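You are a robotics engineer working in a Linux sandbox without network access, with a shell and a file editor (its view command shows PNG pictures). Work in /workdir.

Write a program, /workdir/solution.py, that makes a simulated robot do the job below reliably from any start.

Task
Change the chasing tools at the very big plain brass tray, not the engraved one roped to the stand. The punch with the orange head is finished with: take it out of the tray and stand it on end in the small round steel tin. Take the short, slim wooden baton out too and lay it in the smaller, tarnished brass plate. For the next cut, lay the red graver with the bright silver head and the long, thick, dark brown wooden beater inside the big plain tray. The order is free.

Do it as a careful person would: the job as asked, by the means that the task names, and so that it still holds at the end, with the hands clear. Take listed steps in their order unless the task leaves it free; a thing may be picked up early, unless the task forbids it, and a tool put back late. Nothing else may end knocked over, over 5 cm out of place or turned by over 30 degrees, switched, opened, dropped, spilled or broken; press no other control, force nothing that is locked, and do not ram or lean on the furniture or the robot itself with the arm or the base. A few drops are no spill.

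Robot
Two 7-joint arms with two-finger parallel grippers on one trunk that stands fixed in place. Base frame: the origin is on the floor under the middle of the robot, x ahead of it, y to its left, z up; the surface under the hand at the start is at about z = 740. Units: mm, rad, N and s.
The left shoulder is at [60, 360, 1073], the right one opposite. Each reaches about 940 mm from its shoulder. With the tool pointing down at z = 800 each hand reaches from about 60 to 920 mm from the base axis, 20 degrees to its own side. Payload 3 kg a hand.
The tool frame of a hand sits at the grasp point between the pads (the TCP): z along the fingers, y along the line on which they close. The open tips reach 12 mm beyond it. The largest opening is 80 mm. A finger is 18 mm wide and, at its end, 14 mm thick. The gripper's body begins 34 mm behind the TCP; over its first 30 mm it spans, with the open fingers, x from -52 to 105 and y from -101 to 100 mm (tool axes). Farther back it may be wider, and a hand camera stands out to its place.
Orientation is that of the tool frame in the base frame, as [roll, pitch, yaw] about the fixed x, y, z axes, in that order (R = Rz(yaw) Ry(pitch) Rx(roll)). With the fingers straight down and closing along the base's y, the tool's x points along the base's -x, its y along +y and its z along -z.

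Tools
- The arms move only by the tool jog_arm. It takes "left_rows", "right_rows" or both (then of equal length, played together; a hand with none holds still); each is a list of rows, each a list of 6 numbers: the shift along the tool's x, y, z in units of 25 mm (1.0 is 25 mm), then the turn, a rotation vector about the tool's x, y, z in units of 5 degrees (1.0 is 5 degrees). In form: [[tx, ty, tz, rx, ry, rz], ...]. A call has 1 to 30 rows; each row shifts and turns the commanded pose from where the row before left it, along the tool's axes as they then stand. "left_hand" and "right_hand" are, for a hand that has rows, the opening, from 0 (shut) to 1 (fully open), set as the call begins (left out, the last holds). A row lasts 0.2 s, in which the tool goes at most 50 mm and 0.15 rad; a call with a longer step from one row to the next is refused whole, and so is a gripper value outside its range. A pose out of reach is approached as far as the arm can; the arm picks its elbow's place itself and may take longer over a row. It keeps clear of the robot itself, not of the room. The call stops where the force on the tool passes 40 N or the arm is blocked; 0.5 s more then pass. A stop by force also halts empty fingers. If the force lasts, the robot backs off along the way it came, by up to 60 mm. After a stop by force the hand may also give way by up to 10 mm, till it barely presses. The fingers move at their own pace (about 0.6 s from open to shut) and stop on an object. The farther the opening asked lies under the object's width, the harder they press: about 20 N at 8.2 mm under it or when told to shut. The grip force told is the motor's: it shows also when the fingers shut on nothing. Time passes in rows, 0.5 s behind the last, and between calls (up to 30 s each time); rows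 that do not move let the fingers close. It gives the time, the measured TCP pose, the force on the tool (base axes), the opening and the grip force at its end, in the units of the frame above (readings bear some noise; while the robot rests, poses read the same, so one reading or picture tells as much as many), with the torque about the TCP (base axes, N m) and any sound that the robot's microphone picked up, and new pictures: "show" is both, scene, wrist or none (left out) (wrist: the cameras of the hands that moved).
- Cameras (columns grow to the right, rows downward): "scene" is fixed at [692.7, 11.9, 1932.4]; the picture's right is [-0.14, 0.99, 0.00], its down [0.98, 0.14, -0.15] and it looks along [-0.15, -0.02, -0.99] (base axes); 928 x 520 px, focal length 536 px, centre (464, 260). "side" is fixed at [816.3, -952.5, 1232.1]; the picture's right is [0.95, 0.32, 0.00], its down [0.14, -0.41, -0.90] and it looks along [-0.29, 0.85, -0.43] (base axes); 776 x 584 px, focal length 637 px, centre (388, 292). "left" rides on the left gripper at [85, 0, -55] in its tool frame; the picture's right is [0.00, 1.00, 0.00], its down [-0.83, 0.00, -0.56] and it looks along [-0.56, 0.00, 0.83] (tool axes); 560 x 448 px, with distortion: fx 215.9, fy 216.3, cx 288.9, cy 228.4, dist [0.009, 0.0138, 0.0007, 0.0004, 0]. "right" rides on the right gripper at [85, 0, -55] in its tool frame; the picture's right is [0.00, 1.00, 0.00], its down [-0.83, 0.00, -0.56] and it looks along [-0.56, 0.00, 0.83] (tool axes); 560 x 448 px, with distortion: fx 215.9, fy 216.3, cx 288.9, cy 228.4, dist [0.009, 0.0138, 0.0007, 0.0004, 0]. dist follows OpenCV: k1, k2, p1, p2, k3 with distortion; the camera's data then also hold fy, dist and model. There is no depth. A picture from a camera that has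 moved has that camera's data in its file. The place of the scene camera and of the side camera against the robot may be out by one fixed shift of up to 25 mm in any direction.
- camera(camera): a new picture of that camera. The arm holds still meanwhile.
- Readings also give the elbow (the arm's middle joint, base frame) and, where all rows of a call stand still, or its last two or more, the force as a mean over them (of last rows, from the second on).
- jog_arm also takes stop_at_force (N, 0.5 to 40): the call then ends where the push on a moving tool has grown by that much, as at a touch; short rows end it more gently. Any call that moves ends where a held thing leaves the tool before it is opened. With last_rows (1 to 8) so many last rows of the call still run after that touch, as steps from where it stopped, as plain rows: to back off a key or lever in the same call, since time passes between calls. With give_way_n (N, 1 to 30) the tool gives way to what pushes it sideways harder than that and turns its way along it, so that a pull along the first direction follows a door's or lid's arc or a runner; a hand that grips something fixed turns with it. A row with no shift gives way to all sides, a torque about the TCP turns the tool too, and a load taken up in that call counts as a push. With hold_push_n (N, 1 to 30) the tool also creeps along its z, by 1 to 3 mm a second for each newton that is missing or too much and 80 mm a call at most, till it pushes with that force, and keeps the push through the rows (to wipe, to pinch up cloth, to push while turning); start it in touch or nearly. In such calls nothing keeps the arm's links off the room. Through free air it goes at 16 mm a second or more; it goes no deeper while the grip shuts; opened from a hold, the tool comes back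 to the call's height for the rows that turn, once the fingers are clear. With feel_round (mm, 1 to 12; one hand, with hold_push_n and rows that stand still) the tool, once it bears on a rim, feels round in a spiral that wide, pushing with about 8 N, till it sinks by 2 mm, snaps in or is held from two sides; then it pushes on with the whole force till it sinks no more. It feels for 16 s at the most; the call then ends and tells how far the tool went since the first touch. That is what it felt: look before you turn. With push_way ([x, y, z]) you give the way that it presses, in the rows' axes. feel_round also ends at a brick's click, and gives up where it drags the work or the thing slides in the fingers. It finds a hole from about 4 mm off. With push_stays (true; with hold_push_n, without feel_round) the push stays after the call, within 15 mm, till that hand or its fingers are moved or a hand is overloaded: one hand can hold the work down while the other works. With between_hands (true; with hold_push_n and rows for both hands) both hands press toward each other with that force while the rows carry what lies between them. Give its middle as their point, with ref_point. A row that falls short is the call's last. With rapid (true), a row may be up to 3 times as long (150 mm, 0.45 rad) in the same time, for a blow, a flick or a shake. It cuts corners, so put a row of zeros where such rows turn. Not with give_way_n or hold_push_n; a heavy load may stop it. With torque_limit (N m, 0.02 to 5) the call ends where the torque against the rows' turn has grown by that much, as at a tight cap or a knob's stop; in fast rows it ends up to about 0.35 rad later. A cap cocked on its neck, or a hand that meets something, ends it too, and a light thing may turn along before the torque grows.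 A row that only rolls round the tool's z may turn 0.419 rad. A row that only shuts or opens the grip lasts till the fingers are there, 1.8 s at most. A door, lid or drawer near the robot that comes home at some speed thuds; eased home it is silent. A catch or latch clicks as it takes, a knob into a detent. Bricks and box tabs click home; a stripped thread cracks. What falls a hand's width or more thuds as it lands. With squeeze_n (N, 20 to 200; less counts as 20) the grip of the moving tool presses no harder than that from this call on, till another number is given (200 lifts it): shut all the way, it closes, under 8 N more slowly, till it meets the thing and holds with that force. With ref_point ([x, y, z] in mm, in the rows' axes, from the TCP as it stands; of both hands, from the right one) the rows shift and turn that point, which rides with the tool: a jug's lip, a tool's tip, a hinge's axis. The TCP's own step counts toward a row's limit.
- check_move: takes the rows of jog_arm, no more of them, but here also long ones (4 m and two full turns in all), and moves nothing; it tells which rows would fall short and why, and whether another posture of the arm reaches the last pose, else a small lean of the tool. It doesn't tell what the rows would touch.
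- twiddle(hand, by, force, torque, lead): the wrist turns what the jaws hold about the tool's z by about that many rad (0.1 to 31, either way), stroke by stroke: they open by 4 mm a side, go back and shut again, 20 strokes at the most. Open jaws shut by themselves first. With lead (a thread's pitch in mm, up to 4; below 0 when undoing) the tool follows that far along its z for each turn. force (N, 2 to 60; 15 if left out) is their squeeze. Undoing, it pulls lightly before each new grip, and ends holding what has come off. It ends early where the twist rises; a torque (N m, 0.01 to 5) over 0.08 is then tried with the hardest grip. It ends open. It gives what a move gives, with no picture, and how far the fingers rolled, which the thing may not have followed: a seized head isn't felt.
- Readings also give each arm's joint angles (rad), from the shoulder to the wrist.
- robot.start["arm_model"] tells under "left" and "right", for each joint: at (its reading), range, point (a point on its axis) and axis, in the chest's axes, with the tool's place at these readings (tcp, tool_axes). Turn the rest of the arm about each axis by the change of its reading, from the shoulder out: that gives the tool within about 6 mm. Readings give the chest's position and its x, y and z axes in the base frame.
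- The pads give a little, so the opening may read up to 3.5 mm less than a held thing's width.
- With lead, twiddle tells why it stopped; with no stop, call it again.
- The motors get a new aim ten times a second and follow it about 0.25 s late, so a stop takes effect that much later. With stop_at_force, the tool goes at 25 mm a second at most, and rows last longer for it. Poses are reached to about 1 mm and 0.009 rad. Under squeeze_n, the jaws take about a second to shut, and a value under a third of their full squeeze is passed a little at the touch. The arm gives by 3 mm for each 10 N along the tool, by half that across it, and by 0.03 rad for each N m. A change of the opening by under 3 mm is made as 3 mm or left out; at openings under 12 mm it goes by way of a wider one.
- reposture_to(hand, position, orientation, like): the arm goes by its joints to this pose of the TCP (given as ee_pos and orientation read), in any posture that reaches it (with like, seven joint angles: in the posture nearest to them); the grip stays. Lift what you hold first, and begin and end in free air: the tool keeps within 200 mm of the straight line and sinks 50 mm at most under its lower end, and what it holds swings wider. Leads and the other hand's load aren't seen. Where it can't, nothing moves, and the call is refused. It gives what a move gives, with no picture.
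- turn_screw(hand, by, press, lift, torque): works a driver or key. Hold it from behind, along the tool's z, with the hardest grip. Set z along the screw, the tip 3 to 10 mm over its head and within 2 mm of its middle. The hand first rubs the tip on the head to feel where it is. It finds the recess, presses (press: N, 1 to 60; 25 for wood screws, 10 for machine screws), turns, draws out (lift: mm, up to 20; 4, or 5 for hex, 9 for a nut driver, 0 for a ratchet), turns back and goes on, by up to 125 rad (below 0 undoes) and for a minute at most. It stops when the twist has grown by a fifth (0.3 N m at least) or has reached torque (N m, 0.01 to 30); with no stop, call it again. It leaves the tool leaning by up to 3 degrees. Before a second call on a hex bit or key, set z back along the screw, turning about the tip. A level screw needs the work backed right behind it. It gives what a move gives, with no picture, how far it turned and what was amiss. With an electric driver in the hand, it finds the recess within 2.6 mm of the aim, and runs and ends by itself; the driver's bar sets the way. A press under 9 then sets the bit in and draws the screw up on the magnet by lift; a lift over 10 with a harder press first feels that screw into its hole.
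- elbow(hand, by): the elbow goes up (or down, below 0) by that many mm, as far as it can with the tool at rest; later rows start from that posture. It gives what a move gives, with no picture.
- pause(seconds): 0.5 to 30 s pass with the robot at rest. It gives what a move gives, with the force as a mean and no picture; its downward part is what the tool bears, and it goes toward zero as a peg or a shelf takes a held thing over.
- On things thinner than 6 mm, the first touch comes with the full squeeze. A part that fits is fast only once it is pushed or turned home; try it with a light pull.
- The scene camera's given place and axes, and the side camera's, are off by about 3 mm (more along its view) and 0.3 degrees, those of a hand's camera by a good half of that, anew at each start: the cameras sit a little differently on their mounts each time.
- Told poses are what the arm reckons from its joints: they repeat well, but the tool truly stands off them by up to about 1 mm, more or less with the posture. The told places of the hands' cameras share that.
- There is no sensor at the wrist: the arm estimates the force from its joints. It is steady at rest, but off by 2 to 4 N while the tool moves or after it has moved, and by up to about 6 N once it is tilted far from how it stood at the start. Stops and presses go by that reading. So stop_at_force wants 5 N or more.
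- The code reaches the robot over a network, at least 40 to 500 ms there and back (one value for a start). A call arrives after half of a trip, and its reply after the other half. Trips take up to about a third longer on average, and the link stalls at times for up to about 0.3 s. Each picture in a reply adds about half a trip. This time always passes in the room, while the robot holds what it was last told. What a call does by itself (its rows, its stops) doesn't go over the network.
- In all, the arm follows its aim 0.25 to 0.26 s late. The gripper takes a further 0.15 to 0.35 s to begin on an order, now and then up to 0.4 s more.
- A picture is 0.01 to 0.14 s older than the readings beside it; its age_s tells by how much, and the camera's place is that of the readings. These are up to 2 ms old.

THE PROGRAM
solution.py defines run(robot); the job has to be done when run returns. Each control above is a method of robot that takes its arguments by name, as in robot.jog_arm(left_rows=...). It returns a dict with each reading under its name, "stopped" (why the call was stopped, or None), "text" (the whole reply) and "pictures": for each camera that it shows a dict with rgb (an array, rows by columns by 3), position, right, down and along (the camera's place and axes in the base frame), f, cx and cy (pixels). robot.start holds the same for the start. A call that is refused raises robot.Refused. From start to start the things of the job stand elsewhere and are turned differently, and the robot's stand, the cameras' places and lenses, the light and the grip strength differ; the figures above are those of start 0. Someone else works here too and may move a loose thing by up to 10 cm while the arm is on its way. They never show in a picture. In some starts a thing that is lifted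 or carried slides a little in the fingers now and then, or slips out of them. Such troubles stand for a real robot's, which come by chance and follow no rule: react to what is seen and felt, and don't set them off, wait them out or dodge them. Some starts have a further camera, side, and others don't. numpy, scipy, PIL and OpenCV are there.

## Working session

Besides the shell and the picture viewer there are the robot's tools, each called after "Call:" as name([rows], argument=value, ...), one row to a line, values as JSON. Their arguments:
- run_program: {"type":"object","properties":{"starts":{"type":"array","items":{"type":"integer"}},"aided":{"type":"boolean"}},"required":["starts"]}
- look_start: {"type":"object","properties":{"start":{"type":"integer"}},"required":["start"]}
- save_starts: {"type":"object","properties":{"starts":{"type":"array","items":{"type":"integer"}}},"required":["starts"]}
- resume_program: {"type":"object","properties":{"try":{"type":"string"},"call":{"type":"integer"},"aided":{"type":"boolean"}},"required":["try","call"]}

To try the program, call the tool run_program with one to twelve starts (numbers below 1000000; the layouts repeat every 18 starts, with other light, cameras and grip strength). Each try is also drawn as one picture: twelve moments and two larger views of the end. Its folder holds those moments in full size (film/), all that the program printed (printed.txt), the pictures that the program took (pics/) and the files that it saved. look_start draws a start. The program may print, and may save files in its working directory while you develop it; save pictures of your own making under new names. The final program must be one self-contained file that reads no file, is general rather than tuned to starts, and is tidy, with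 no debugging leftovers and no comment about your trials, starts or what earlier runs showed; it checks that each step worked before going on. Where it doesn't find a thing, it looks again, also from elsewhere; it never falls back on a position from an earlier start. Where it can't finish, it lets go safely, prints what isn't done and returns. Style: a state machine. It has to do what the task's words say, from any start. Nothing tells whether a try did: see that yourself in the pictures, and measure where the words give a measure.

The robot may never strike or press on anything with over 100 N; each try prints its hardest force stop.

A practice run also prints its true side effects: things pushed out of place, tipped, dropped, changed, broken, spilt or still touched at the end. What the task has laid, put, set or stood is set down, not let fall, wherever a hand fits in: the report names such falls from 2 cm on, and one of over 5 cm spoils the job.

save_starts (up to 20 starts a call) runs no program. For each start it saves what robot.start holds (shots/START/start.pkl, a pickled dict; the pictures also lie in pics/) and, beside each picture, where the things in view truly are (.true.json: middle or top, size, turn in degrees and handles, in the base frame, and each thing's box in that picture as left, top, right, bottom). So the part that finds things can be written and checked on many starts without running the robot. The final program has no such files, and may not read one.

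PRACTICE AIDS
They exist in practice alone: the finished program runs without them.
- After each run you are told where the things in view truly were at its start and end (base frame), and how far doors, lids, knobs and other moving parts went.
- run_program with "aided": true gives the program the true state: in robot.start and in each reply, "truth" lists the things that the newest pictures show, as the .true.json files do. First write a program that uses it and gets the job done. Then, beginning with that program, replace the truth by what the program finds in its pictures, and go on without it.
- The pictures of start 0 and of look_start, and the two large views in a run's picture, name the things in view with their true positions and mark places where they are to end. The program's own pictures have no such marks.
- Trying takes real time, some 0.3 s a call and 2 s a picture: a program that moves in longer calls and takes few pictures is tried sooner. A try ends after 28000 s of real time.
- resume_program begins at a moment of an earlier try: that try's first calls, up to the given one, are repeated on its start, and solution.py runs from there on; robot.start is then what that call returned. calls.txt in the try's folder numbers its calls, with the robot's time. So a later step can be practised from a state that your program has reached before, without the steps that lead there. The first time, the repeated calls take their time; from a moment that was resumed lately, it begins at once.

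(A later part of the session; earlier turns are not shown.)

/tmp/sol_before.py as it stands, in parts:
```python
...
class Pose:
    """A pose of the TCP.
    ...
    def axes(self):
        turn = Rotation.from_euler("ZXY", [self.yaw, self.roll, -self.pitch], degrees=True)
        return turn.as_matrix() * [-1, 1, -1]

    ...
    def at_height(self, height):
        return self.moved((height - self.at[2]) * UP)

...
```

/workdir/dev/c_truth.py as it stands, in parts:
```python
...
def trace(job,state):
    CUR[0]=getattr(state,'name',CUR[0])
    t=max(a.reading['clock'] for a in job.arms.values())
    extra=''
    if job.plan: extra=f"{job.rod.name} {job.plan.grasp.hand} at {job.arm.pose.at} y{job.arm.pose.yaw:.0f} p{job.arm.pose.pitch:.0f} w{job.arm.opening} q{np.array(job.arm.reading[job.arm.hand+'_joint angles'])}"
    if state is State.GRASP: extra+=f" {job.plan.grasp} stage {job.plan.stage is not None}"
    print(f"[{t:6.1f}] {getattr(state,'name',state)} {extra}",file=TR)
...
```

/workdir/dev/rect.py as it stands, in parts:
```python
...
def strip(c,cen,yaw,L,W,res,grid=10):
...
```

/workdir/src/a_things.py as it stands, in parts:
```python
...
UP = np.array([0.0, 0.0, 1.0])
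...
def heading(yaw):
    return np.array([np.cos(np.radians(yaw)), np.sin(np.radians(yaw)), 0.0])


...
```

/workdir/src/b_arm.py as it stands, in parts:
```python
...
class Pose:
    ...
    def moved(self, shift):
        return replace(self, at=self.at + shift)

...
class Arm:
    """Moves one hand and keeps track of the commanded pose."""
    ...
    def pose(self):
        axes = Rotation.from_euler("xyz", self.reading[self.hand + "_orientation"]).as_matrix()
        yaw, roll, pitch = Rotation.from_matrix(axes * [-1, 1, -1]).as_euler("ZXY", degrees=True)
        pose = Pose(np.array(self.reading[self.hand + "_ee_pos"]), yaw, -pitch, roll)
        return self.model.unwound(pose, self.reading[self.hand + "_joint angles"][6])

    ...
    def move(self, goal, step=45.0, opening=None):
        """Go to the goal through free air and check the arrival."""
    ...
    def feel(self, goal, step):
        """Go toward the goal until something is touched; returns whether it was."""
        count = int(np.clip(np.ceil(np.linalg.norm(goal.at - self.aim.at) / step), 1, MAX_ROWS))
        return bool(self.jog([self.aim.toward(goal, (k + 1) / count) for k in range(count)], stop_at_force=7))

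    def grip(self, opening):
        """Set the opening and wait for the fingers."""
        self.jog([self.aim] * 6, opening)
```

Call:
resume_program(try="030_start855015", call=55, aided=true)

```text
start 855015: the program ran to its end; ended at 154 s after 2 calls; force stops 0; side effects: punch orange is still touched; picture: runs/031_start855015/film.png
truly, at the start (base frame, mm): orange-headed punch middle [488.0, 340.0, 751.0], turned -90.0 degrees; punch tin middle [539.0, 16.0, 775.0], turned 84.0 degrees; short wooden baton middle [560.0, 230.0, 760.0], turned 0.0 degrees; tarnished brass plate middle [424.0, -268.0, 751.0], turned 77.0 degrees; red graver middle [430.0, -29.0, 745.0], turned 0.0 degrees; big blank tray middle [564.0, 340.0, 775.0], turned -90.0 degrees; dark wooden beater middle [826.0, 61.0, 766.0], turned 35.0 degrees
truly, at the end (base frame, mm): orange-headed punch middle [533.0, 28.0, 786.0], turned -150.0 degrees; punch tin middle [539.0, 16.0, 775.0], turned 84.0 degrees; short wooden baton middle [419.0, -271.0, 758.0], turned -1.0 degrees; tarnished brass plate middle [424.0, -268.0, 751.0], turned 77.0 degrees; red graver middle [430.0, -29.0, 745.0], turned 0.0 degrees; big blank tray middle [564.0, 340.0, 775.0], turned -90.0 degrees; dark wooden beater middle [826.0, 61.0, 766.0], turned 35.0 degrees; black-headed punch middle [852.0, -56.0, 744.0], turned 70.0 degrees
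{'clock': 152.4, 'right_ee_pos': [536.0, 26.0, 824.9], 'right_orientation': [3.142, 0.86, -1.049], 'right_force': [1.7, -1.1, 0.2], 'right_grip_width': 12.6, 'stopped': "stopped in row 19 (right hand): the force on the tool changed by as much as was asked; the commanded pose now lies on the row's line, as far along as the tool got"}
{'name': 'orange-headed punch', 'centre': [533.0, 28.0, 786.0], 'size': [14.0, 14.0, 86.0], 'yaw': -150.0, 'tilt': 10, 'foot_top_z': [743.0, 830.0]}
{'name': 'punch tin', 'centre': [539.0, 16.0, 775.0], 'size': [68.0, 66.0, 70.0], 'yaw': 84.0, 'tilt': 0, 'foot_top_z': [740.0, 810.0]}
{'name': 'orange-headed punch', 'centre': [533.0, 28.0, 786.0], 'size': [14.0, 14.0, 86.0], 'yaw': -150.0, 'tilt': 10, 'foot_top_z': [743.0, 830.0]}
{'name': 'punch tin', 'centre': [539.0, 16.0, 775.0], 'size': [68.0, 66.0, 70.0], 'yaw': 84.0, 'tilt': 0, 'foot_top_z': [740.0, 810.0]}
```

Call:
resume_program(try="030_start855015", call=56, aided=true)

```text
start 855015: the program ran to its end; ended at 155 s after 2 calls; force stops 0; side effects: punch orange is still touched; picture: runs/032_start855015/film.png
truly, at the start (base frame, mm): orange-headed punch middle [488.0, 340.0, 751.0], turned -90.0 degrees; punch tin middle [539.0, 16.0, 775.0], turned 84.0 degrees; short wooden baton middle [560.0, 230.0, 760.0], turned 0.0 degrees; tarnished brass plate middle [424.0, -268.0, 751.0], turned 77.0 degrees; red graver middle [430.0, -29.0, 745.0], turned 0.0 degrees; big blank tray middle [564.0, 340.0, 775.0], turned -90.0 degrees; dark wooden beater middle [826.0, 61.0, 766.0], turned 35.0 degrees
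truly, at the end (base frame, mm): orange-headed punch middle [533.0, 28.0, 788.0], turned -150.0 degrees; punch tin middle [539.0, 16.0, 775.0], turned 84.0 degrees; short wooden baton middle [419.0, -271.0, 758.0], turned -1.0 degrees; tarnished brass plate middle [424.0, -268.0, 751.0], turned 77.0 degrees; red graver middle [430.0, -29.0, 745.0], turned 0.0 degrees; big blank tray middle [564.0, 340.0, 775.0], turned -90.0 degrees; dark wooden beater middle [826.0, 61.0, 766.0], turned 35.0 degrees; black-headed punch middle [852.0, -56.0, 744.0], turned 70.0 degrees
{'clock': 153.8, 'right_ee_pos': [535.7, 26.1, 826.0], 'right_orientation': [3.14, 0.86, -1.049], 'right_force': [1.7, -0.8, -0.9], 'right_grip_width': 12.6, 'stopped': None}
{'name': 'orange-headed punch', 'centre': [533.0, 28.0, 788.0], 'size': [14.0, 14.0, 86.0], 'yaw': -150.0, 'tilt': 10, 'foot_top_z': [744.0, 831.0]}
{'name': 'punch tin', 'centre': [539.0, 16.0, 775.0], 'size': [68.0, 66.0, 70.0], 'yaw': 84.0, 'tilt': 0, 'foot_top_z': [740.0, 810.0]}
{'name': 'orange-headed punch', 'centre': [533.0, 28.0, 788.0], 'size': [14.0, 14.0, 86.0], 'yaw': -150.0, 'tilt': 10, 'foot_top_z': [744.0, 831.0]}
{'name': 'punch tin', 'centre': [539.0, 16.0, 775.0], 'size': [68.0, 66.0, 70.0], 'yaw': 84.0, 'tilt': 0, 'foot_top_z': [740.0, 810.0]}
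```

Call:
resume_program(try="030_start855015", call=57, aided=true)

```text
start 855015: the program ran to its end; ended at 158 s after 2 calls; force stops 0; side effects: none; picture: runs/033_start855015/film.png
truly, at the start (base frame, mm): orange-headed punch middle [488.0, 340.0, 751.0], turned -90.0 degrees; punch tin middle [539.0, 16.0, 775.0], turned 84.0 degrees; short wooden baton middle [560.0, 230.0, 760.0], turned 0.0 degrees; tarnished brass plate middle [424.0, -268.0, 751.0], turned 77.0 degrees; red graver middle [430.0, -29.0, 745.0], turned 0.0 degrees; big blank tray middle [564.0, 340.0, 775.0], turned -90.0 degrees; dark wooden beater middle [826.0, 61.0, 766.0], turned 35.0 degrees
truly, at the end (base frame, mm): orange-headed punch middle [538.0, 13.0, 778.0], turned -152.0 degrees; punch tin middle [539.0, 16.0, 775.0], turned 84.0 degrees; short wooden baton middle [419.0, -271.0, 758.0], turned -1.0 degrees; tarnished brass plate middle [424.0, -268.0, 751.0], turned 77.0 degrees; red graver middle [430.0, -29.0, 745.0], turned 0.0 degrees; big blank tray middle [564.0, 340.0, 775.0], turned -90.0 degrees; dark wooden beater middle [826.0, 61.0, 766.0], turned 35.0 degrees; black-headed punch middle [852.0, -56.0, 744.0], turned 70.0 degrees
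{'clock': 156.4, 'right_ee_pos': [535.8, 26.5, 826.1], 'right_orientation': [3.141, 0.86, -1.049], 'right_force': [1.7, -0.7, -0.4], 'right_grip_width': 18.5, 'stopped': None}
{'name': 'orange-headed punch', 'centre': [538.0, 13.0, 778.0], 'size': [14.0, 14.0, 86.0], 'yaw': -152.0, 'tilt': 39, 'foot_top_z': [739.0, 817.0]}
{'name': 'punch tin', 'centre': [539.0, 16.0, 775.0], 'size': [68.0, 66.0, 70.0], 'yaw': 84.0, 'tilt': 0, 'foot_top_z': [740.0, 810.0]}
{'name': 'orange-headed punch', 'centre': [538.0, 13.0, 778.0], 'size': [14.0, 14.0, 86.0], 'yaw': -152.0, 'tilt': 39, 'foot_top_z': [739.0, 817.0]}
{'name': 'punch tin', 'centre': [539.0, 16.0, 775.0], 'size': [68.0, 66.0, 70.0], 'yaw': 84.0, 'tilt': 0, 'foot_top_z': [740.0, 810.0]}
```

```bash
cd /workdir && cat > dev/z_probe.py <<'E'


def punch(robot, tag):
    r=robot.camera(camera='scene'); T={t['name']:t for t in r.get('truth') or []}
    if 'orange-headed punch' not in T: r=robot.camera(camera='right'); T={t['name']:t for t in r.get('truth') or []}
    t=T['orange-headed punch']; print(tag, t['centre'], 'tilt', t['tilt'], 'yaw', t['yaw'], 'tcp', r['right_ee_pos'], 'F', r['right_force'], 'w', r['right_grip_width'])
    return t

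def run(robot):
    np.set_printoptions(precision=1, suppress=True, linewidth=170)
    arm=Arm(robot,'right')
    import os
    for relief in RELIEFS:
        if relief: arm.move(arm.pose.moved(relief*UP))
        punch(robot,f'relief {relief}')
        arm.grip(18.5)
        t=punch(robot,'  opened')
        if t['tilt']>30: return
        arm.grip(0)
        arm.move(arm.pose.moved(8*UP)); arm.feel(arm.pose.moved(-20*UP),1.0)
        punch(robot,'  touch')
E
(cat src/a_things.py src/b_arm.py src/c_vision.py src/d_plan.py src/e_job.py dev/z_probe.py; echo "RELIEFS=[0,0.9,0,0.9,0,1.8,1.8,3,3,5,5]") > solution.py
```

```text
(no output)
```

Call:
resume_program(try="030_start855015", call=55, aided=true)

```text
start 855015: the program crashed; ended at 153 s after 1 calls; force stops 0; side effects: punch orange is still touched; picture: runs/034_start855015/film.png
truly, at the start (base frame, mm): orange-headed punch middle [488.0, 340.0, 751.0], turned -90.0 degrees; punch tin middle [539.0, 16.0, 775.0], turned 84.0 degrees; short wooden baton middle [560.0, 230.0, 760.0], turned 0.0 degrees; tarnished brass plate middle [424.0, -268.0, 751.0], turned 77.0 degrees; red graver middle [430.0, -29.0, 745.0], turned 0.0 degrees; big blank tray middle [564.0, 340.0, 775.0], turned -90.0 degrees; dark wooden beater middle [826.0, 61.0, 766.0], turned 35.0 degrees
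truly, at the end (base frame, mm): orange-headed punch middle [533.0, 28.0, 786.0], turned -150.0 degrees; punch tin middle [539.0, 16.0, 775.0], turned 84.0 degrees; short wooden baton middle [419.0, -271.0, 758.0], turned -1.0 degrees; tarnished brass plate middle [424.0, -268.0, 751.0], turned 77.0 degrees; red graver middle [430.0, -29.0, 745.0], turned 0.0 degrees; big blank tray middle [564.0, 340.0, 775.0], turned -90.0 degrees; dark wooden beater middle [826.0, 61.0, 766.0], turned 35.0 degrees; black-headed punch middle [852.0, -56.0, 744.0], turned 70.0 degrees
Traceback (most recent call last):
  File "solution.py", line 1303, in run
    punch(robot,f'relief {relief}')
    ~~~~~^^^^^^^^^^^^^^^^^^^^^^^^^^
  File "solution.py", line 1294, in punch
    t=T['orange-headed punch']; print(tag, t['centre'], 'tilt', t['tilt'], 'yaw', t['yaw'], 'tcp', r['right_ee_pos'], 'F', r['right_force'], 'w', r['right_grip_width'])
                                                                                                   ~^^^^^^^^^^^^^^^^
KeyError: 'right_ee_pos'
```

```bash
cd /workdir && cat > dev/z_probe.py <<'E'


def punch(robot, arm, tag):
    r=robot.camera(camera='scene'); T={t['name']:t for t in r.get('truth') or []}
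    if 'orange-headed punch' not in T: r=robot.camera(camera=arm.hand); T={t['name']:t for t in r.get('truth') or []}
    r=arm.reading; h=arm.hand
    t=T['orange-headed punch']; print(tag, t['centre'], 'tilt', t['tilt'], 'tcp', r[h+'_ee_pos'], 'F', r[h+'_force'], 'w', r[h+'_grip_width'])
    return t

def run(robot):
    np.set_printoptions(precision=1, suppress=True, linewidth=170)
    arm=Arm(robot,'right')
    for relief in RELIEFS:
        if relief: arm.move(arm.pose.moved(relief*UP))
        punch(robot,arm,f'relief {relief}')
        arm.grip(18.5)
        t=punch(robot,arm,'  opened')
        if t['tilt']>30: return
        arm.grip(0)
        arm.move(arm.pose.moved(8*UP)); arm.feel(arm.pose.moved(-20*UP),1.0)
        punch(robot,arm,'  touch')
E
(cat src/a_things.py src/b_arm.py src/c_vision.py src/d_plan.py src/e_job.py dev/z_probe.py; echo "RELIEFS=[0,0.9,0,0.9,0,1.8,1.8,3,3,5,5]") > solution.py
```

```text
(no output)
```

Call:
resume_program(try="030_start855015", call=55, aided=true)

```text
start 855015: the program ran to its end; ended at 209 s after 33 calls; force stops 0; side effects: none; picture: runs/035_start855015/film.png
truly, at the start (base frame, mm): orange-headed punch middle [488.0, 340.0, 751.0], turned -90.0 degrees; punch tin middle [539.0, 16.0, 775.0], turned 84.0 degrees; short wooden baton middle [560.0, 230.0, 760.0], turned 0.0 degrees; tarnished brass plate middle [424.0, -268.0, 751.0], turned 77.0 degrees; red graver middle [430.0, -29.0, 745.0], turned 0.0 degrees; big blank tray middle [564.0, 340.0, 775.0], turned -90.0 degrees; dark wooden beater middle [826.0, 61.0, 766.0], turned 35.0 degrees
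truly, at the end (base frame, mm): orange-headed punch middle [539.0, 24.0, 778.0], turned -43.0 degrees; punch tin middle [536.0, 24.0, 775.0], turned 85.0 degrees; short wooden baton middle [419.0, -271.0, 758.0], turned -1.0 degrees; tarnished brass plate middle [424.0, -268.0, 751.0], turned 77.0 degrees; red graver middle [430.0, -29.0, 745.0], turned 0.0 degrees; big blank tray middle [564.0, 340.0, 775.0], turned -90.0 degrees; dark wooden beater middle [826.0, 61.0, 766.0], turned 35.0 degrees; black-headed punch middle [852.0, -56.0, 744.0], turned 70.0 degrees
relief 0 [533.0, 28.0, 786.0] tilt 10 tcp [536.0, 26.0, 824.9] F [1.7, -1.1, 0.2] w 12.6
  opened [532.0, 32.0, 786.0] tilt 15 tcp [535.9, 26.1, 824.9] F [1.6, -1.0, -0.2] w 18.5
  touch [531.0, 31.0, 786.0] tilt 15 tcp [535.6, 26.5, 824.9] F [2.2, 0.5, -0.2] w 12.2
relief 0.9 [531.0, 31.0, 786.0] tilt 15 tcp [535.6, 26.5, 825.6] F [2.4, 0.9, -1.8] w 12.2
  opened [532.0, 32.0, 786.0] tilt 16 tcp [535.7, 26.6, 825.6] F [2.4, 0.7, -1.3] w 18.2
  touch [532.0, 31.0, 786.0] tilt 16 tcp [536.0, 26.4, 825.6] F [0.5, -0.6, -0.7] w 12.2
relief 0 [532.0, 31.0, 786.0] tilt 16 tcp [536.0, 26.4, 825.6] F [0.5, -0.6, -0.7] w 12.2
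  opened [532.0, 31.0, 786.0] tilt 16 tcp [536.0, 26.5, 825.6] F [0.4, -0.5, -0.7] w 18.2
  touch [532.0, 31.0, 785.0] tilt 17 tcp [535.7, 26.4, 825.4] F [0.1, 0.6, 0.5] w 12.2
relief 0.9 [532.0, 31.0, 786.0] tilt 17 tcp [535.5, 26.5, 826.3] F [0.2, 0.5, -0.4] w 12.2
  opened [532.0, 31.0, 785.0] tilt 17 tcp [535.6, 26.5, 826.3] F [0.1, 0.6, -0.2] w 18.2
  touch [539.0, 20.0, 781.0] tilt 45 tcp [535.4, 27.0, 815.8] F [0.2, -2.0, 3.6] w 0.0
relief 0 [539.0, 21.0, 781.0] tilt 45 tcp [535.4, 27.0, 815.8] F [0.2, -2.0, 3.6] w 0.0
  opened [539.0, 24.0, 778.0] tilt 38 tcp [534.7, 27.8, 814.4] F [0.4, -2.0, 0.7] w 17.8
```

```bash
cd /workdir && python3 - <<'E'
import glob,re,pickle
for f in sorted(glob.glob('runs/*/trace.txt')):
    L=open(f).read().split('\n')
    out=[]
    for i,l in enumerate(L):
        if 'SET_DOWN orange' in l:
            blk=L[i:i+14]
            left=[x.strip() for x in blk[:3] if 'left ' in x and ' F ' in x]
            mv=[x for x in blk if 'moved orange' in x]
            pre=[x.strip() for x in L[max(0,i-8):i] if 'hold slide' in x]
            out.append((left[:1], mv[0].split('->')[1] if mv else '', pre[-1][:28] if pre else ''))
    if out: print(f[5:-10], *out[-1])
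E
```

```text
012_start10 []  ((454.0, 310.0, 750.0), 5.0, 87) 
012_start14 []  ((548.0, -1.0, 785.0), -157.0, 17) 
012_start20 []  ((450.0, -47.0, 786.0), -150.0, 13) 
012_start22 []  ((508.0, -10.0, 785.0), -148.0, 18) 
012_start27 []  ((540.0, 5.0, 785.0), -151.0, 16) 
012_start7 []  ((512.0, 54.0, 785.0), -150.0, 17) 
014_start100 []  ((569.0, 315.0, 754.0), -83.0, 89) 
014_start102 []  ((568.0, 238.0, 754.0), -102.0, 89) 
015_start100 []  ((507.0, 112.0, 785.0), -142.0, 19) hold slide -2.9 lean 10.6 mi
015_start101 []  ((513.0, -36.0, 785.0), -160.0, 19) hold slide 3.1 lean 8.6 midd
015_start102 []  ((507.0, -100.0, 785.0), -163.0, 16) hold slide 0.6 lean 7.4 midd
015_start103 []  ((507.0, -161.0, 786.0), -170.0, 14) hold slide 0.3 lean 15.2 mid
015_start104 []  ((548.0, -2.0, 785.0), -159.0, 18) hold slide 1.0 lean 11.4 mid
015_start105 []  ((531.0, 32.0, 786.0), -150.0, 14) hold slide 0.5 lean 13.7 mid
016_start210 []  hold slide -0.7 lean 11.4 mi
016_start215 []  hold slide 0.1 lean 9.3 midd
016_start221 []  hold slide 2.7 lean 10.6 mid
016_start226 []  hold slide 1.4 lean 11.8 mid
016_start234 []  hold slide 2.0 lean 14.3 mid
016_start239 []  hold slide 1.3 lean 11.2 mid
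017_start1016 []  hold slide 1.9 lean 10.6 mid
017_start12345 []  hold slide 1.2 lean 11.3 mid
017_start250003 []  hold slide 2.5 lean 10.3 mid
017_start4336 []  hold slide 0.8 lean 11.5 mid
017_start500009 []  hold slide -0.5 lean 8.8 mid
017_start731245 []  hold slide 0.3 lean 9.6 midd
017_start77777 []  hold slide 2.2 lean 11.9 mid
017_start999017 []  hold slide -1.9 lean 8.1 mid
020_start268853 []  hold slide 0.8 lean 5.3 midd
020_start376951 []  hold slide 2.3 lean 8.4 midd
020_start556787 []  hold slide 0.0 lean 6.0 midd
020_start654159 []  hold slide 0.4 lean 11.3 mid
020_start684702 []  hold slide 1.4 lean 12.0 mid
020_start724985 []  hold slide 0.1 lean 9.3 midd
020_start776845 []  hold slide -3.4 lean 0.7 mid
020_start778820 []  hold slide 1.8 lean 14.2 mid
020_start883388 []  hold slide 2.2 lean 11.4 mid
020_start968127 []  hold slide -2.2 lean 2.9 mid
020_start989230 []  hold slide -0.9 lean 9.9 mid
025_start376951 ['left -3.2 F [-1.6, -1.8, 0.5] ff 35.0']  hold slide 1.1 lean 7.4 midd
025_start654159 ['left 0.0 F [0.1, -0.4, -0.7] ff 20.6']  hold slide 1.5 lean 7.8 midd
025_start731245 ['left -3.4 F [1.8, -0.9, -1.0] ff 29.3']  hold slide -2.8 lean 6.2 mid
025_start776845 ['left -5.5 F [-2.0, 1.4, -1.5] ff 34.8']  hold slide -0.3 lean 6.2 mid
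025_start778820 ['left -0.1 F [-1.1, 0.7, -3.9] ff 38.7']  hold slide 0.0 lean 14.4 mid
025_start834820 ['left -3.0 F [-2.3, -0.8, 2.1] ff 34.7']  hold slide -0.9 lean 4.9 mid
026_start301 ['left 0.3 F [1.1, -0.5, 0.1] ff 32.2']  ((492.0, -201.0, 786.0), 94.0, 13) hold slide -1.4 lean 24.8 mi
026_start302 ['left -1.5 F [0.7, -2.1, -1.6] ff 29.4']  ((557.0, 36.0, 786.0), -149.0, 16) hold slide 7.9 lean 12.7 mid
026_start303 ['left -0.8 F [-0.5, 1.5, -0.7] ff 45.2']  ((527.0, 30.0, 786.0), -148.0, 15) hold slide 3.9 lean 14.4 mid
027_start311 ['left -2.7 F [-1.1, 3.2, 1.9] ff 26.6']  ((508.0, -15.0, 786.0), -156.0, 15) hold slide -0.4 lean 7.6 mid
027_start312 ['left -1.0 F [-0.8, -2.5, -0.1] ff 28.8']  ((475.0, -99.0, 786.0), 177.0, 14) hold slide 1.3 lean 12.2 mid
027_start316 ['left -1.7 F [0.1, 0.6, 2.4] ff 23.6']  ((506.0, 112.0, 785.0), -132.0, 17) hold slide 0.9 lean 4.7 midd
027_start320 ['left -4.7 F [-0.4, -0.9, 1.8] ff 42.2']  ((546.0, -2.0, 785.0), -160.0, 17) hold slide -0.7 lean 11.2 mi
```

```bash
cd /workdir && cat > dev/probe.sh <<'E'
#!/bin/bash
cd /workdir; (cat src/a_things.py src/b_arm.py src/c_vision.py src/d_plan.py src/e_job.py dev/z_probe.py; echo "$1") > solution.py
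E
chmod +x dev/probe.sh; cat > dev/z_probe.py <<'E'


def punch(robot, arm, tag):
    r=robot.camera(camera='scene'); T={t['name']:t for t in r.get('truth') or []}
    if 'orange-headed punch' not in T: r=robot.camera(camera=arm.hand); T={t['name']:t for t in r.get('truth') or []}
    r=arm.reading; h=arm.hand
    t=T['orange-headed punch']; tin=T['punch tin']; d=np.array(t['centre'])-tin['centre']
    y=arm.pose.yaw
    print(f"{tag}: along {d@heading(y):.0f} across {d@heading(y+90):.0f} z {t['centre'][2]:.0f} tilt {t['tilt']} tcpz {r[h+'_ee_pos'][2]} Fz {r[h+'_force'][2]} w {r[h+'_grip_width']}")
    return t

def run(robot):
    arm=Arm(robot,'right'); p0=arm.pose
    for relief in RELIEFS:
        if relief: arm.move(arm.pose.moved(relief*UP))
        punch(robot,arm,f'relief {relief}')
        arm.grip(18.5)
        t=punch(robot,arm,'  opened')
        if t['tilt']>30: return
        # take it again where it now leans and bring it back to the first lean
        foot=p0.at-80*(UP*np.cos(np.radians(10))+heading(p0.yaw)*np.sin(np.radians(10)))
        a=np.radians(t['tilt']); q=replace(p0,at=foot+80*(UP*np.cos(a)+heading(p0.yaw)*np.sin(a))+1.0*UP,pitch=p0.pitch-(t['tilt']-10))
        arm.move(q); arm.grip(0); arm.move(q.moved(8*UP)); arm.move(p0.moved(8*UP)); arm.feel(p0.moved(-15*UP),1.0)
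        punch(robot,arm,'  touch')
E
dev/probe.sh "RELIEFS=[3,5,1.8,1.8,3,5,1.3,2.4]"
```

```text
(no output)
```

Call:
resume_program(try="030_start855015", call=55, aided=true)

```text
start 855015: the program ran to its end; ended at 281 s after 80 calls; force stops 0; side effects: punch orange is still touched; picture: runs/036_start855015/film.png
truly, at the start (base frame, mm): orange-headed punch middle [488.0, 340.0, 751.0], turned -90.0 degrees; punch tin middle [539.0, 16.0, 775.0], turned 84.0 degrees; short wooden baton middle [560.0, 230.0, 760.0], turned 0.0 degrees; tarnished brass plate middle [424.0, -268.0, 751.0], turned 77.0 degrees; red graver middle [430.0, -29.0, 745.0], turned 0.0 degrees; big blank tray middle [564.0, 340.0, 775.0], turned -90.0 degrees; dark wooden beater middle [826.0, 61.0, 766.0], turned 35.0 degrees
truly, at the end (base frame, mm): orange-headed punch middle [533.0, 27.0, 786.0], turned -171.0 degrees; punch tin middle [530.0, 15.0, 775.0], turned 84.0 degrees; short wooden baton middle [419.0, -271.0, 758.0], turned -1.0 degrees; tarnished brass plate middle [424.0, -268.0, 751.0], turned 77.0 degrees; red graver middle [430.0, -29.0, 745.0], turned 0.0 degrees; big blank tray middle [564.0, 340.0, 775.0], turned -90.0 degrees; dark wooden beater middle [826.0, 61.0, 766.0], turned 35.0 degrees; black-headed punch middle [852.0, -56.0, 744.0], turned 70.0 degrees
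relief 3: along 13 across -1 z 789 tilt 10 tcpz 827.7 Fz 0.8 w 12.6
  opened: along 17 across -2 z 786 tilt 15 tcpz 827.8 Fz 1.1 w 18.5
  touch: along 14 across -2 z 786 tilt 11 tcpz 825.5 Fz 0.7 w 12.6
relief 5: along 14 across -1 z 791 tilt 11 tcpz 829.8 Fz -0.5 w 12.6
  opened: along 17 across -2 z 786 tilt 14 tcpz 829.9 Fz -0.1 w 18.5
  touch: along 16 across -1 z 786 tilt 11 tcpz 825.0 Fz 1.9 w 12.6
relief 1.8: along 16 across -1 z 788 tilt 11 tcpz 826.8 Fz 0.5 w 12.6
  opened: along 19 across -1 z 786 tilt 14 tcpz 826.9 Fz 1.1 w 18.5
  touch: along 15 across -3 z 786 tilt 10 tcpz 825.3 Fz 0.7 w 12.6
relief 1.8: along 15 across -3 z 788 tilt 10 tcpz 826.9 Fz -1.2 w 12.6
  opened: along 18 across -3 z 786 tilt 14 tcpz 826.9 Fz -0.8 w 18.5
  touch: along 15 across -4 z 786 tilt 11 tcpz 825.6 Fz -1.3 w 12.6
relief 3: along 15 across -3 z 789 tilt 11 tcpz 828.2 Fz -0.7 w 12.6
  opened: along 18 across -3 z 786 tilt 15 tcpz 828.2 Fz -0.2 w 18.5
  touch: along 13 across -3 z 786 tilt 10 tcpz 825.4 Fz 1.4 w 12.6
relief 5: along 13 across -3 z 791 tilt 10 tcpz 829.9 Fz -1.2 w 12.6
  opened: along 18 across -3 z 786 tilt 14 tcpz 830.0 Fz -0.7 w 18.5
  touch: along 14 across -3 z 786 tilt 11 tcpz 825.2 Fz 1.1 w 12.6
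relief 1.3: along 14 across -3 z 787 tilt 11 tcpz 826.2 Fz -1.0 w 12.6
  opened: along 17 across -4 z 786 tilt 15 tcpz 826.2 Fz -0.3 w 18.5
  touch: along 13 across -6 z 786 tilt 11 tcpz 825.6 Fz -0.5 w 12.9
relief 2.4: along 13 across -6 z 788 tilt 11 tcpz 827.7 Fz -1.8 w 12.9
  opened: along 16 across -6 z 786 tilt 16 tcpz 827.6 Fz -1.3 w 17.8
  touch: along 9 across -9 z 786 tilt 13 tcpz 824.9 Fz 1.1 w 12.9
```

```bash
cd /workdir && dev/probe.sh "RELIEFS=[0,1.8,1.8,1.8,1.8,1.8]"
```

```text
(no output)
```

Call:
resume_program(try="030_start855015", call=56, aided=true)

```text
start 855015: the program ran to its end; ended at 158 s after 3 calls; force stops 0; side effects: none; picture: runs/037_start855015/film.png
truly, at the start (base frame, mm): orange-headed punch middle [488.0, 340.0, 751.0], turned -90.0 degrees; punch tin middle [539.0, 16.0, 775.0], turned 84.0 degrees; short wooden baton middle [560.0, 230.0, 760.0], turned 0.0 degrees; tarnished brass plate middle [424.0, -268.0, 751.0], turned 77.0 degrees; red graver middle [430.0, -29.0, 745.0], turned 0.0 degrees; big blank tray middle [564.0, 340.0, 775.0], turned -90.0 degrees; dark wooden beater middle [826.0, 61.0, 766.0], turned 35.0 degrees
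truly, at the end (base frame, mm): orange-headed punch middle [538.0, 13.0, 778.0], turned -152.0 degrees; punch tin middle [539.0, 16.0, 775.0], turned 84.0 degrees; short wooden baton middle [419.0, -271.0, 758.0], turned -1.0 degrees; tarnished brass plate middle [424.0, -268.0, 751.0], turned 77.0 degrees; red graver middle [430.0, -29.0, 745.0], turned 0.0 degrees; big blank tray middle [564.0, 340.0, 775.0], turned -90.0 degrees; dark wooden beater middle [826.0, 61.0, 766.0], turned 35.0 degrees; black-headed punch middle [852.0, -56.0, 744.0], turned 70.0 degrees
relief 0: along 13 across -1 z 788 tilt 10 tcpz 826.0 Fz -0.9 w 12.6
  opened: along -2 across 2 z 778 tilt 39 tcpz 826.1 Fz -0.3 w 18.5
```

```bash
cd /workdir && cat > dev/z_probe2.py <<'E'


def run(robot):
    arm=Arm(robot,'right'); p0=arm.pose
    if any(SHIFT): arm.move(p0.moved(SHIFT[0]*heading(p0.yaw)+SHIFT[1]*heading(p0.yaw+90)+SHIFT[2]*UP))
    punch(robot,arm,'before')
    arm.grip(OPEN)
    punch(robot,arm,'  opened')
E
cat > dev/probe2.sh <<'E'
#!/bin/bash
cd /workdir; (cat src/a_things.py src/b_arm.py src/c_vision.py src/d_plan.py src/e_job.py dev/z_probe.py dev/z_probe2.py; echo "$1") > solution.py
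E
chmod +x dev/probe2.sh; dev/probe2.sh "SHIFT=(0,2.5,0); OPEN=18.5"
```

```text
(no output)
```

Call:
resume_program(try="030_start855015", call=56, aided=true)

```text
start 855015: the program ran to its end; ended at 159 s after 4 calls; force stops 0; side effects: none; picture: runs/038_start855015/film.png
truly, at the start (base frame, mm): orange-headed punch middle [488.0, 340.0, 751.0], turned -90.0 degrees; punch tin middle [539.0, 16.0, 775.0], turned 84.0 degrees; short wooden baton middle [560.0, 230.0, 760.0], turned 0.0 degrees; tarnished brass plate middle [424.0, -268.0, 751.0], turned 77.0 degrees; red graver middle [430.0, -29.0, 745.0], turned 0.0 degrees; big blank tray middle [564.0, 340.0, 775.0], turned -90.0 degrees; dark wooden beater middle [826.0, 61.0, 766.0], turned 35.0 degrees
truly, at the end (base frame, mm): orange-headed punch middle [529.0, 30.0, 786.0], turned -149.0 degrees; punch tin middle [539.0, 16.0, 775.0], turned 84.0 degrees; short wooden baton middle [419.0, -271.0, 758.0], turned -1.0 degrees; tarnished brass plate middle [424.0, -268.0, 751.0], turned 77.0 degrees; red graver middle [430.0, -29.0, 745.0], turned 0.0 degrees; big blank tray middle [564.0, 340.0, 775.0], turned -90.0 degrees; dark wooden beater middle [826.0, 61.0, 766.0], turned 35.0 degrees; black-headed punch middle [852.0, -56.0, 744.0], turned 70.0 degrees
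before: along 14 across 2 z 788 tilt 10 tcpz 826.2 Fz 0.3 w 12.6
  opened: along 17 across 2 z 786 tilt 15 tcpz 826.3 Fz 0.8 w 18.5
```

```bash
cd /workdir && dev/probe2.sh "SHIFT=(0,0,0); OPEN=30"
```

```text
(no output)
```

Call:
resume_program(try="030_start855015", call=56, aided=true)

```text
start 855015: the program ran to its end; ended at 158 s after 3 calls; force stops 0; side effects: none; picture: runs/039_start855015/film.png
truly, at the start (base frame, mm): orange-headed punch middle [488.0, 340.0, 751.0], turned -90.0 degrees; punch tin middle [539.0, 16.0, 775.0], turned 84.0 degrees; short wooden baton middle [560.0, 230.0, 760.0], turned 0.0 degrees; tarnished brass plate middle [424.0, -268.0, 751.0], turned 77.0 degrees; red graver middle [430.0, -29.0, 745.0], turned 0.0 degrees; big blank tray middle [564.0, 340.0, 775.0], turned -90.0 degrees; dark wooden beater middle [826.0, 61.0, 766.0], turned 35.0 degrees
truly, at the end (base frame, mm): orange-headed punch middle [538.0, 13.0, 778.0], turned -152.0 degrees; punch tin middle [539.0, 16.0, 775.0], turned 84.0 degrees; short wooden baton middle [419.0, -271.0, 758.0], turned -1.0 degrees; tarnished brass plate middle [424.0, -268.0, 751.0], turned 77.0 degrees; red graver middle [430.0, -29.0, 745.0], turned 0.0 degrees; big blank tray middle [564.0, 340.0, 775.0], turned -90.0 degrees; dark wooden beater middle [826.0, 61.0, 766.0], turned 35.0 degrees; black-headed punch middle [852.0, -56.0, 744.0], turned 70.0 degrees
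before: along 13 across -1 z 788 tilt 10 tcpz 826.0 Fz -0.9 w 12.6
  opened: along -2 across 2 z 778 tilt 39 tcpz 826.1 Fz -0.4 w 29.7
```

```bash
cd /workdir && ls runs/020_start376951 runs/021* runs/022* runs/023* runs/024* -d; ls runs/020_start376951; for d in runs/021* runs/022* runs/023* runs/024*; do echo "== $d"; head -c 900 $d/printed.txt; head -3 $d/calls.txt; done; cat dev/t5.py | head -40
```

```text
runs/020_start376951
runs/021_start376951
runs/022_start376951
runs/023_start731245
runs/024_start731245
calls.txt
film
film.png
log.pkl
pics
printed.txt
solution.py
trace.txt
== runs/021_start376951
start 118.5 [504.2, -169.8, 826.0] w 12.9 F [-1.1, -2.5, 3.1] ([504.0, -168.0, 786.0], 11) ([507.0, -179.0, 775.0], 0)
open 120.1 [504.2, -169.8, 826.0] w 17.7 F [-0.8, -2.1, 2.9] ([506.0, -182.0, 778.0], 39) ([507.0, -179.0, 775.0], 0)
wait 121.4 [504.2, -169.8, 826.0] w 17.7 F [-0.7, -2.1, 2.9] ([506.0, -182.0, 778.0], 39) ([507.0, -179.0, 775.0], 0)
wait 122.6 [504.2, -169.8, 826.0] w 17.7 F [-0.8, -2.1, 2.9] ([506.0, -182.0, 778.0], 39) ([507.0, -179.0, 775.0], 0)
wait 123.8 [504.2, -169.8, 826.0] w 17.7 F [-0.7, -2.1, 2.9] ([506.0, -182.0, 778.0], 39) ([507.0, -179.0, 775.0], 0)
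back 125.0 [504.4, -173.4, 835.1] w 17.7 F [-0.8, -1.5, -0.9] ([506.0, -182.0, 778.0], 39) ([507.0, -179.0, 775.0], 0)
back 126.3 [505.6, -177.4, 843.6] w 17.7 F [-1.6, -2.2, -0.7] ([506.0, -182.0, 778.0], 39) ([507.0, -179.0, 775.0], 0)
back 127.5 [505.9, -181.6, 853.2] w 17.7 F [-0.7, -1.1, -1.0] ([506.0, 1 3.0 s reposture_to
2 4.4 s reposture_to
3 4.5 s camera
== runs/022_start376951
start 118.5 [504.2, -169.8, 826.0] w 12.9 F [-1.1, -2.5, 3.1] ([504.0, -168.0, 786.0], 11) ([507.0, -179.0, 775.0], 0)
lift 119.7 [504.2, -169.8, 826.0] w 12.9 F [-1.1, -2.4, 3.0] ([504.0, -168.0, 786.0], 11) ([507.0, -179.0, 775.0], 0)
lift 121.0 [503.9, -169.6, 826.7] w 12.9 F [-0.8, -1.9, 0.5] ([504.0, -168.0, 787.0], 11) ([507.0, -179.0, 775.0], 0)
lift 122.2 [503.9, -169.6, 826.7] w 12.9 F [-0.8, -1.8, 0.6] ([504.0, -168.0, 787.0], 11) ([507.0, -179.0, 775.0], 0)
open 123.8 [503.8, -169.7, 827.1] w 17.7 F [-0.3, -1.4, 1.0] ([502.0, -165.0, 785.0], 18) ([507.0, -179.0, 775.0], 0)
wait 125.0 [503.8, -169.7, 827.1] w 17.7 F [-0.3, -1.3, 1.0] ([502.0, -165.0, 785.0], 18) ([507.0, -179.0, 775.0], 0)
1 3.0 s reposture_to
2 4.4 s reposture_to
3 4.5 s camera
== runs/023_start731245
start 144.4 [693.9, -80.4, 896.5] w 48.3 ff 29.1 F [0.8, 2.1, -4.4] T [0.04, 0.06, 0.25] None (array([-7.9, -6.6, -3.5]), 35.0, 0)
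over1 145.9 [674.3, -17.9, 896.9] w 48.3 ff 28.9 F [1.5, -2.0, -4.8] T [0.4, 0.08, 0.28] None (array([-8.3, -6.1, -2.9]), 35.0, 0)
over2 147.3 [654.4, 45.7, 897.1] w 48.3 ff 28.6 F [0.8, 0.5, -5.4] T [0.23, -0.04, 0.19] None (array([-7.4, -5.7, -3.1]), 35.0, 0)
over3 148.8 [635.1, 107.5, 897.4] w 48.3 ff 28.7 F [1.0, -0.2, -4.3] T [0.1, 0.03, 0.3] None (array([-8.1, -5.5, -3.4]), 35.0, 0)
over4 150.3 [614.7, 170.8, 897.0] w 48.3 ff 28.9 F [-0.3, 0.1, -4.4] T [0.16, -0.04, 0.12] None (array([-8.7, -5.8, -3. ]), 35.0, 0)
over5 151.7 [595.2, 232.7, 897.8] w 48.3 ff 28.4 F [1.1, 0.5, -4.1] T [0.07, 0.2, 0.09] None (array([-8.2, -5.7, -2.8]), 35.0, 0)
over6 153.2 [575.0, 295.6, 898.4] w 48.3 ff 29.1 F [0.0, -0.5, -2.4] T [0.44, 0.2, 0.12] None (array([-8. , -5.6, 1 2.9 s reposture_to
2 4.5 s reposture_to
3 4.5 s camera
== runs/024_start731245
start 144.4 [693.9, -80.4, 896.5] w 48.3 ff 29.1 F [0.8, 2.1, -4.4] T [0.04, 0.06, 0.25] None
1 2.9 s reposture_to
2 4.5 s reposture_to
3 4.5 s camera
from plantest import *
np.set_printoptions(precision=2, suppress=True)
for st in (0,12,17):
  arms,b=setup(st); m=arms['right'].model; s=b[BEATER]
  p=m.unwound(Grasp('right',10,180,-31,0,0,0).pose(BEATER,s,True)); print(st,m.rest,p,m.spin(p.at,p.yaw),m.posture(p))
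  m.MARGIN=-1; print(m.posture(p)); m.MARGIN=0.15
  P=Planner(arms,b); print(P.fits('right',p,80,BEATER,10), b.clearance(p.to_base(HAND_BODY),(BEATER,)))
```

```bash
cd /workdir && cat > dev/z_probe2.py <<'E'


def truth(robot, arm):
    for cam in ('scene', arm.hand):
        T={t['name']:t for t in robot.camera(camera=cam).get('truth') or []}
        if 'orange-headed punch' in T and 'punch tin' in T: return T['orange-headed punch'], T['punch tin']

def run(robot):
    rng=np.random.default_rng(SEED)
    arm=Arm(robot,'right'); p0=arm.pose; H=heading(p0.yaw); S=heading(p0.yaw+90)
    def axis(tilt): return UP*np.cos(np.radians(tilt))+H*np.sin(np.radians(tilt))
    t,tin=truth(robot,arm)
    out=[]
    for foot,across,lean,relief in TRIALS(rng):
        pose=arm.pose; middle=np.array(t['centre']); d=axis(t['tilt'])
        tip=(middle-43*d-pose.at)@pose.axes
        arm.move(pose.moved(8*UP))
        goal=Pose(np.array([*tin['centre'][:2],744.0])+foot*H+across*S,p0.yaw,pose.pitch+t['tilt']-lean)
        goal=goal.moved(-goal.axes@tip)
        arm.move(goal.moved(8*UP)); arm.feel(goal.moved(-15*UP),1.0); F=arm.reading['right_force'][2]
        if relief: arm.move(arm.pose.moved(relief*UP))
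        rel=arm.pose
        if CHECK: b,_=truth(robot,arm)
        arm.grip(18.5)
        t,tin=truth(robot,arm); o=np.array(t['centre'])-tin['centre']
        print(f"f{foot:.0f},{across:.0f} l{lean:.0f} r{relief:.1f} F{F}"+(f" was {b['tilt']} z{b['centre'][2]:.0f}" if CHECK else '')+f" > {t['tilt']} at {o@H:.0f},{o@S:.0f}")
        if t['tilt']>33: return
        at=np.array(t['centre'])+38.5*axis(t['tilt']); at+=S*((rel.at-at)@S)*0.5
        q=Pose(at,p0.yaw,min(49,59-t['tilt'])); q=q.at_height(max(q.at[2],824.5))
        arm.move(q); arm.grip(0)
        if arm.opening<8: print('missed'); return
        t,tin=truth(robot,arm)
E
dev/probe2.sh "SEED=0; CHECK=1; TRIALS=lambda r:[(10,0,8,.8),(12,0,7,.8),(2,0,14,.8),(0,0,16,.8),(-3,0,18,.8),(-6,0,20,.8),(-9,0,22,.8),(-12,0,24,.8),(-15,0,26,.8)]"
```

```text
(no output)
```

Call:
resume_program(try="030_start855015", call=55, aided=true)

```text
start 855015: the program ran to its end; ended at 200 s after 30 calls; force stops 0; side effects: punch pot is still touched; picture: runs/040_start855015/film.png
truly, at the start (base frame, mm): orange-headed punch middle [488.0, 340.0, 751.0], turned -90.0 degrees; punch tin middle [539.0, 16.0, 775.0], turned 84.0 degrees; short wooden baton middle [560.0, 230.0, 760.0], turned 0.0 degrees; tarnished brass plate middle [424.0, -268.0, 751.0], turned 77.0 degrees; red graver middle [430.0, -29.0, 745.0], turned 0.0 degrees; big blank tray middle [564.0, 340.0, 775.0], turned -90.0 degrees; dark wooden beater middle [826.0, 61.0, 766.0], turned 35.0 degrees
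truly, at the end (base frame, mm): orange-headed punch middle [540.0, 17.0, 778.0], turned -147.0 degrees; punch tin middle [541.0, 19.0, 775.0], turned 84.0 degrees; short wooden baton middle [419.0, -271.0, 758.0], turned -1.0 degrees; tarnished brass plate middle [424.0, -268.0, 751.0], turned 77.0 degrees; red graver middle [430.0, -29.0, 745.0], turned 0.0 degrees; big blank tray middle [564.0, 340.0, 775.0], turned -90.0 degrees; dark wooden beater middle [826.0, 61.0, 766.0], turned 35.0 degrees; black-headed punch middle [852.0, -56.0, 744.0], turned 70.0 degrees
f10,0 l8 r0.8 F0.9 was 8 z788 > 12 at 19,-1
f12,0 l7 r0.8 F1.6 was 6 z787 > 11 at 20,-1
f2,0 l14 r0.8 F2.2 was 14 z788 > 19 at 16,-1
missed
```

```bash
cd /workdir && dev/probe2.sh "SEED=0; CHECK=1; TRIALS=lambda r:[(-7,0,21,.5)]"
```

```text
(no output)
```

Call:
resume_program(try="030_start855015", call=55, aided=true)

```text
start 855015: the program ran to its end; ended at 165 s after 8 calls; force stops 0; side effects: punch orange is still touched; picture: runs/041_start855015/film.png
truly, at the start (base frame, mm): orange-headed punch middle [488.0, 340.0, 751.0], turned -90.0 degrees; punch tin middle [539.0, 16.0, 775.0], turned 84.0 degrees; short wooden baton middle [560.0, 230.0, 760.0], turned 0.0 degrees; tarnished brass plate middle [424.0, -268.0, 751.0], turned 77.0 degrees; red graver middle [430.0, -29.0, 745.0], turned 0.0 degrees; big blank tray middle [564.0, 340.0, 775.0], turned -90.0 degrees; dark wooden beater middle [826.0, 61.0, 766.0], turned 35.0 degrees
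truly, at the end (base frame, mm): orange-headed punch middle [540.0, 14.0, 778.0], turned -135.0 degrees; punch tin middle [539.0, 16.0, 775.0], turned 84.0 degrees; short wooden baton middle [419.0, -271.0, 758.0], turned -1.0 degrees; tarnished brass plate middle [424.0, -268.0, 751.0], turned 77.0 degrees; red graver middle [430.0, -29.0, 745.0], turned 0.0 degrees; big blank tray middle [564.0, 340.0, 775.0], turned -90.0 degrees; dark wooden beater middle [826.0, 61.0, 766.0], turned 35.0 degrees; black-headed punch middle [852.0, -56.0, 744.0], turned 70.0 degrees
f-7,0 l21 r0.5 F1.0 was 21 z784 > 39 at -2,0
```

```bash
cd /workdir && python3 - <<'E'
s=open('dev/z_probe2.py').read()
s=s.replace('''        print(f"f{foot:.0f},{across:.0f} l{lean:.0f} r{relief:.1f} F{F}"+(f" was {b['tilt']} z{b['centre'][2]:.0f}" if CHECK else '')+f" > {t['tilt']} at {o@H:.0f},{o@S:.0f}")
        if t['tilt']>33: return
''','''        line=f"f{foot:.0f},{across:.0f} l{lean:.0f} r{relief:.1f} F{F}"+(f" was {b['tilt']} z{b['centre'][2]:.0f}" if CHECK else '')+f" > {t['tilt']} at {o@H:.0f},{o@S:.0f}"
        print(line,file=LOGF); out.append(t['tilt'])
        if t['tilt']>33: print(line); break
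''').replace("if arm.opening<8: print('missed'); return","if arm.opening<8: print('missed',line); break")
s=s.replace("    out=[]\n","    out=[]; LOGF=open('trials.txt','w',buffering=1)\n")
s=s.replace("at=np.array(t['centre'])+38.5*axis(t['tilt']); at+=S*((rel.at-at)@S)*0.5","at=np.array(t['centre'])+37*axis(t['tilt']); at+=S*((rel.at-at)@S)*0.3-2*H")
s=s.replace("q=Pose(at,p0.yaw,min(49,59-t['tilt'])); q=q.at_height(max(q.at[2],824.5))","q=Pose(at,p0.yaw,57-t['tilt']); q=q.at_height(max(q.at[2],824.5))")
s+="    print(len(out),sorted(collections.Counter(out).items()))\n"
open('dev/z_probe2.py','w').write(s)
E
dev/probe2.sh "SEED=1; CHECK=0; TRIALS=lambda r:[(10+r.normal()*1.7,r.normal()*1.7,8+r.normal()*1.5,r.uniform(0,2.2)) for _ in range(120)]"
```

```text
(no output)
```

Call:
resume_program(try="030_start855015", call=55, aided=true)

```text
start 855015: the program ran to its end; ended at 2023 s after 1081 calls; force stops 0; side effects: punch orange is still touched; picture: runs/042_start855015/film.png
truly, at the start (base frame, mm): orange-headed punch middle [488.0, 340.0, 751.0], turned -90.0 degrees; punch tin middle [539.0, 16.0, 775.0], turned 84.0 degrees; short wooden baton middle [560.0, 230.0, 760.0], turned 0.0 degrees; tarnished brass plate middle [424.0, -268.0, 751.0], turned 77.0 degrees; red graver middle [430.0, -29.0, 745.0], turned 0.0 degrees; big blank tray middle [564.0, 340.0, 775.0], turned -90.0 degrees; dark wooden beater middle [826.0, 61.0, 766.0], turned 35.0 degrees
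truly, at the end (base frame, mm): orange-headed punch middle [539.0, 70.0, 786.0], turned -108.0 degrees; punch tin middle [549.0, 53.0, 775.0], turned 98.0 degrees; short wooden baton middle [419.0, -271.0, 758.0], turned -1.0 degrees; tarnished brass plate middle [424.0, -268.0, 751.0], turned 77.0 degrees; red graver middle [430.0, -29.0, 745.0], turned 0.0 degrees; big blank tray middle [564.0, 340.0, 775.0], turned -90.0 degrees; dark wooden beater middle [826.0, 61.0, 766.0], turned 35.0 degrees; black-headed punch middle [852.0, -56.0, 744.0], turned 70.0 degrees
120 [(8, 1), (9, 3), (10, 7), (11, 23), (12, 37), (13, 30), (14, 13), (15, 5), (16, 1)]
```

```bash
cd /workdir && dev/probe2.sh "SEED=2; CHECK=0; TRIALS=lambda r:[(5+r.normal()*1.7,r.normal()*1.7,12+r.normal()*1.5,r.uniform(0,2.2)) for _ in range(120)]"
```

```text
(no output)
```

Call:
resume_program(try="030_start855015", call=55, aided=true)

```text
start 855015: the program ran to its end; ended at 1035 s after 511 calls; force stops 0; side effects: none; picture: runs/043_start855015/film.png
truly, at the start (base frame, mm): orange-headed punch middle [488.0, 340.0, 751.0], turned -90.0 degrees; punch tin middle [539.0, 16.0, 775.0], turned 84.0 degrees; short wooden baton middle [560.0, 230.0, 760.0], turned 0.0 degrees; tarnished brass plate middle [424.0, -268.0, 751.0], turned 77.0 degrees; red graver middle [430.0, -29.0, 745.0], turned 0.0 degrees; big blank tray middle [564.0, 340.0, 775.0], turned -90.0 degrees; dark wooden beater middle [826.0, 61.0, 766.0], turned 35.0 degrees
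truly, at the end (base frame, mm): punch tin middle [539.0, 40.0, 775.0], turned 78.0 degrees; short wooden baton middle [419.0, -271.0, 758.0], turned -1.0 degrees; tarnished brass plate middle [424.0, -268.0, 751.0], turned 77.0 degrees; red graver middle [430.0, -29.0, 745.0], turned 0.0 degrees; big blank tray middle [564.0, 340.0, 775.0], turned -90.0 degrees; dark wooden beater middle [826.0, 61.0, 766.0], turned 35.0 degrees; black-headed punch middle [852.0, -56.0, 744.0], turned 70.0 degrees
f2,1 l13 r0.4 F-0.3 > 39 at -1,2
57 [(13, 1), (14, 7), (15, 13), (16, 17), (17, 10), (18, 3), (19, 5), (39, 1)]
```

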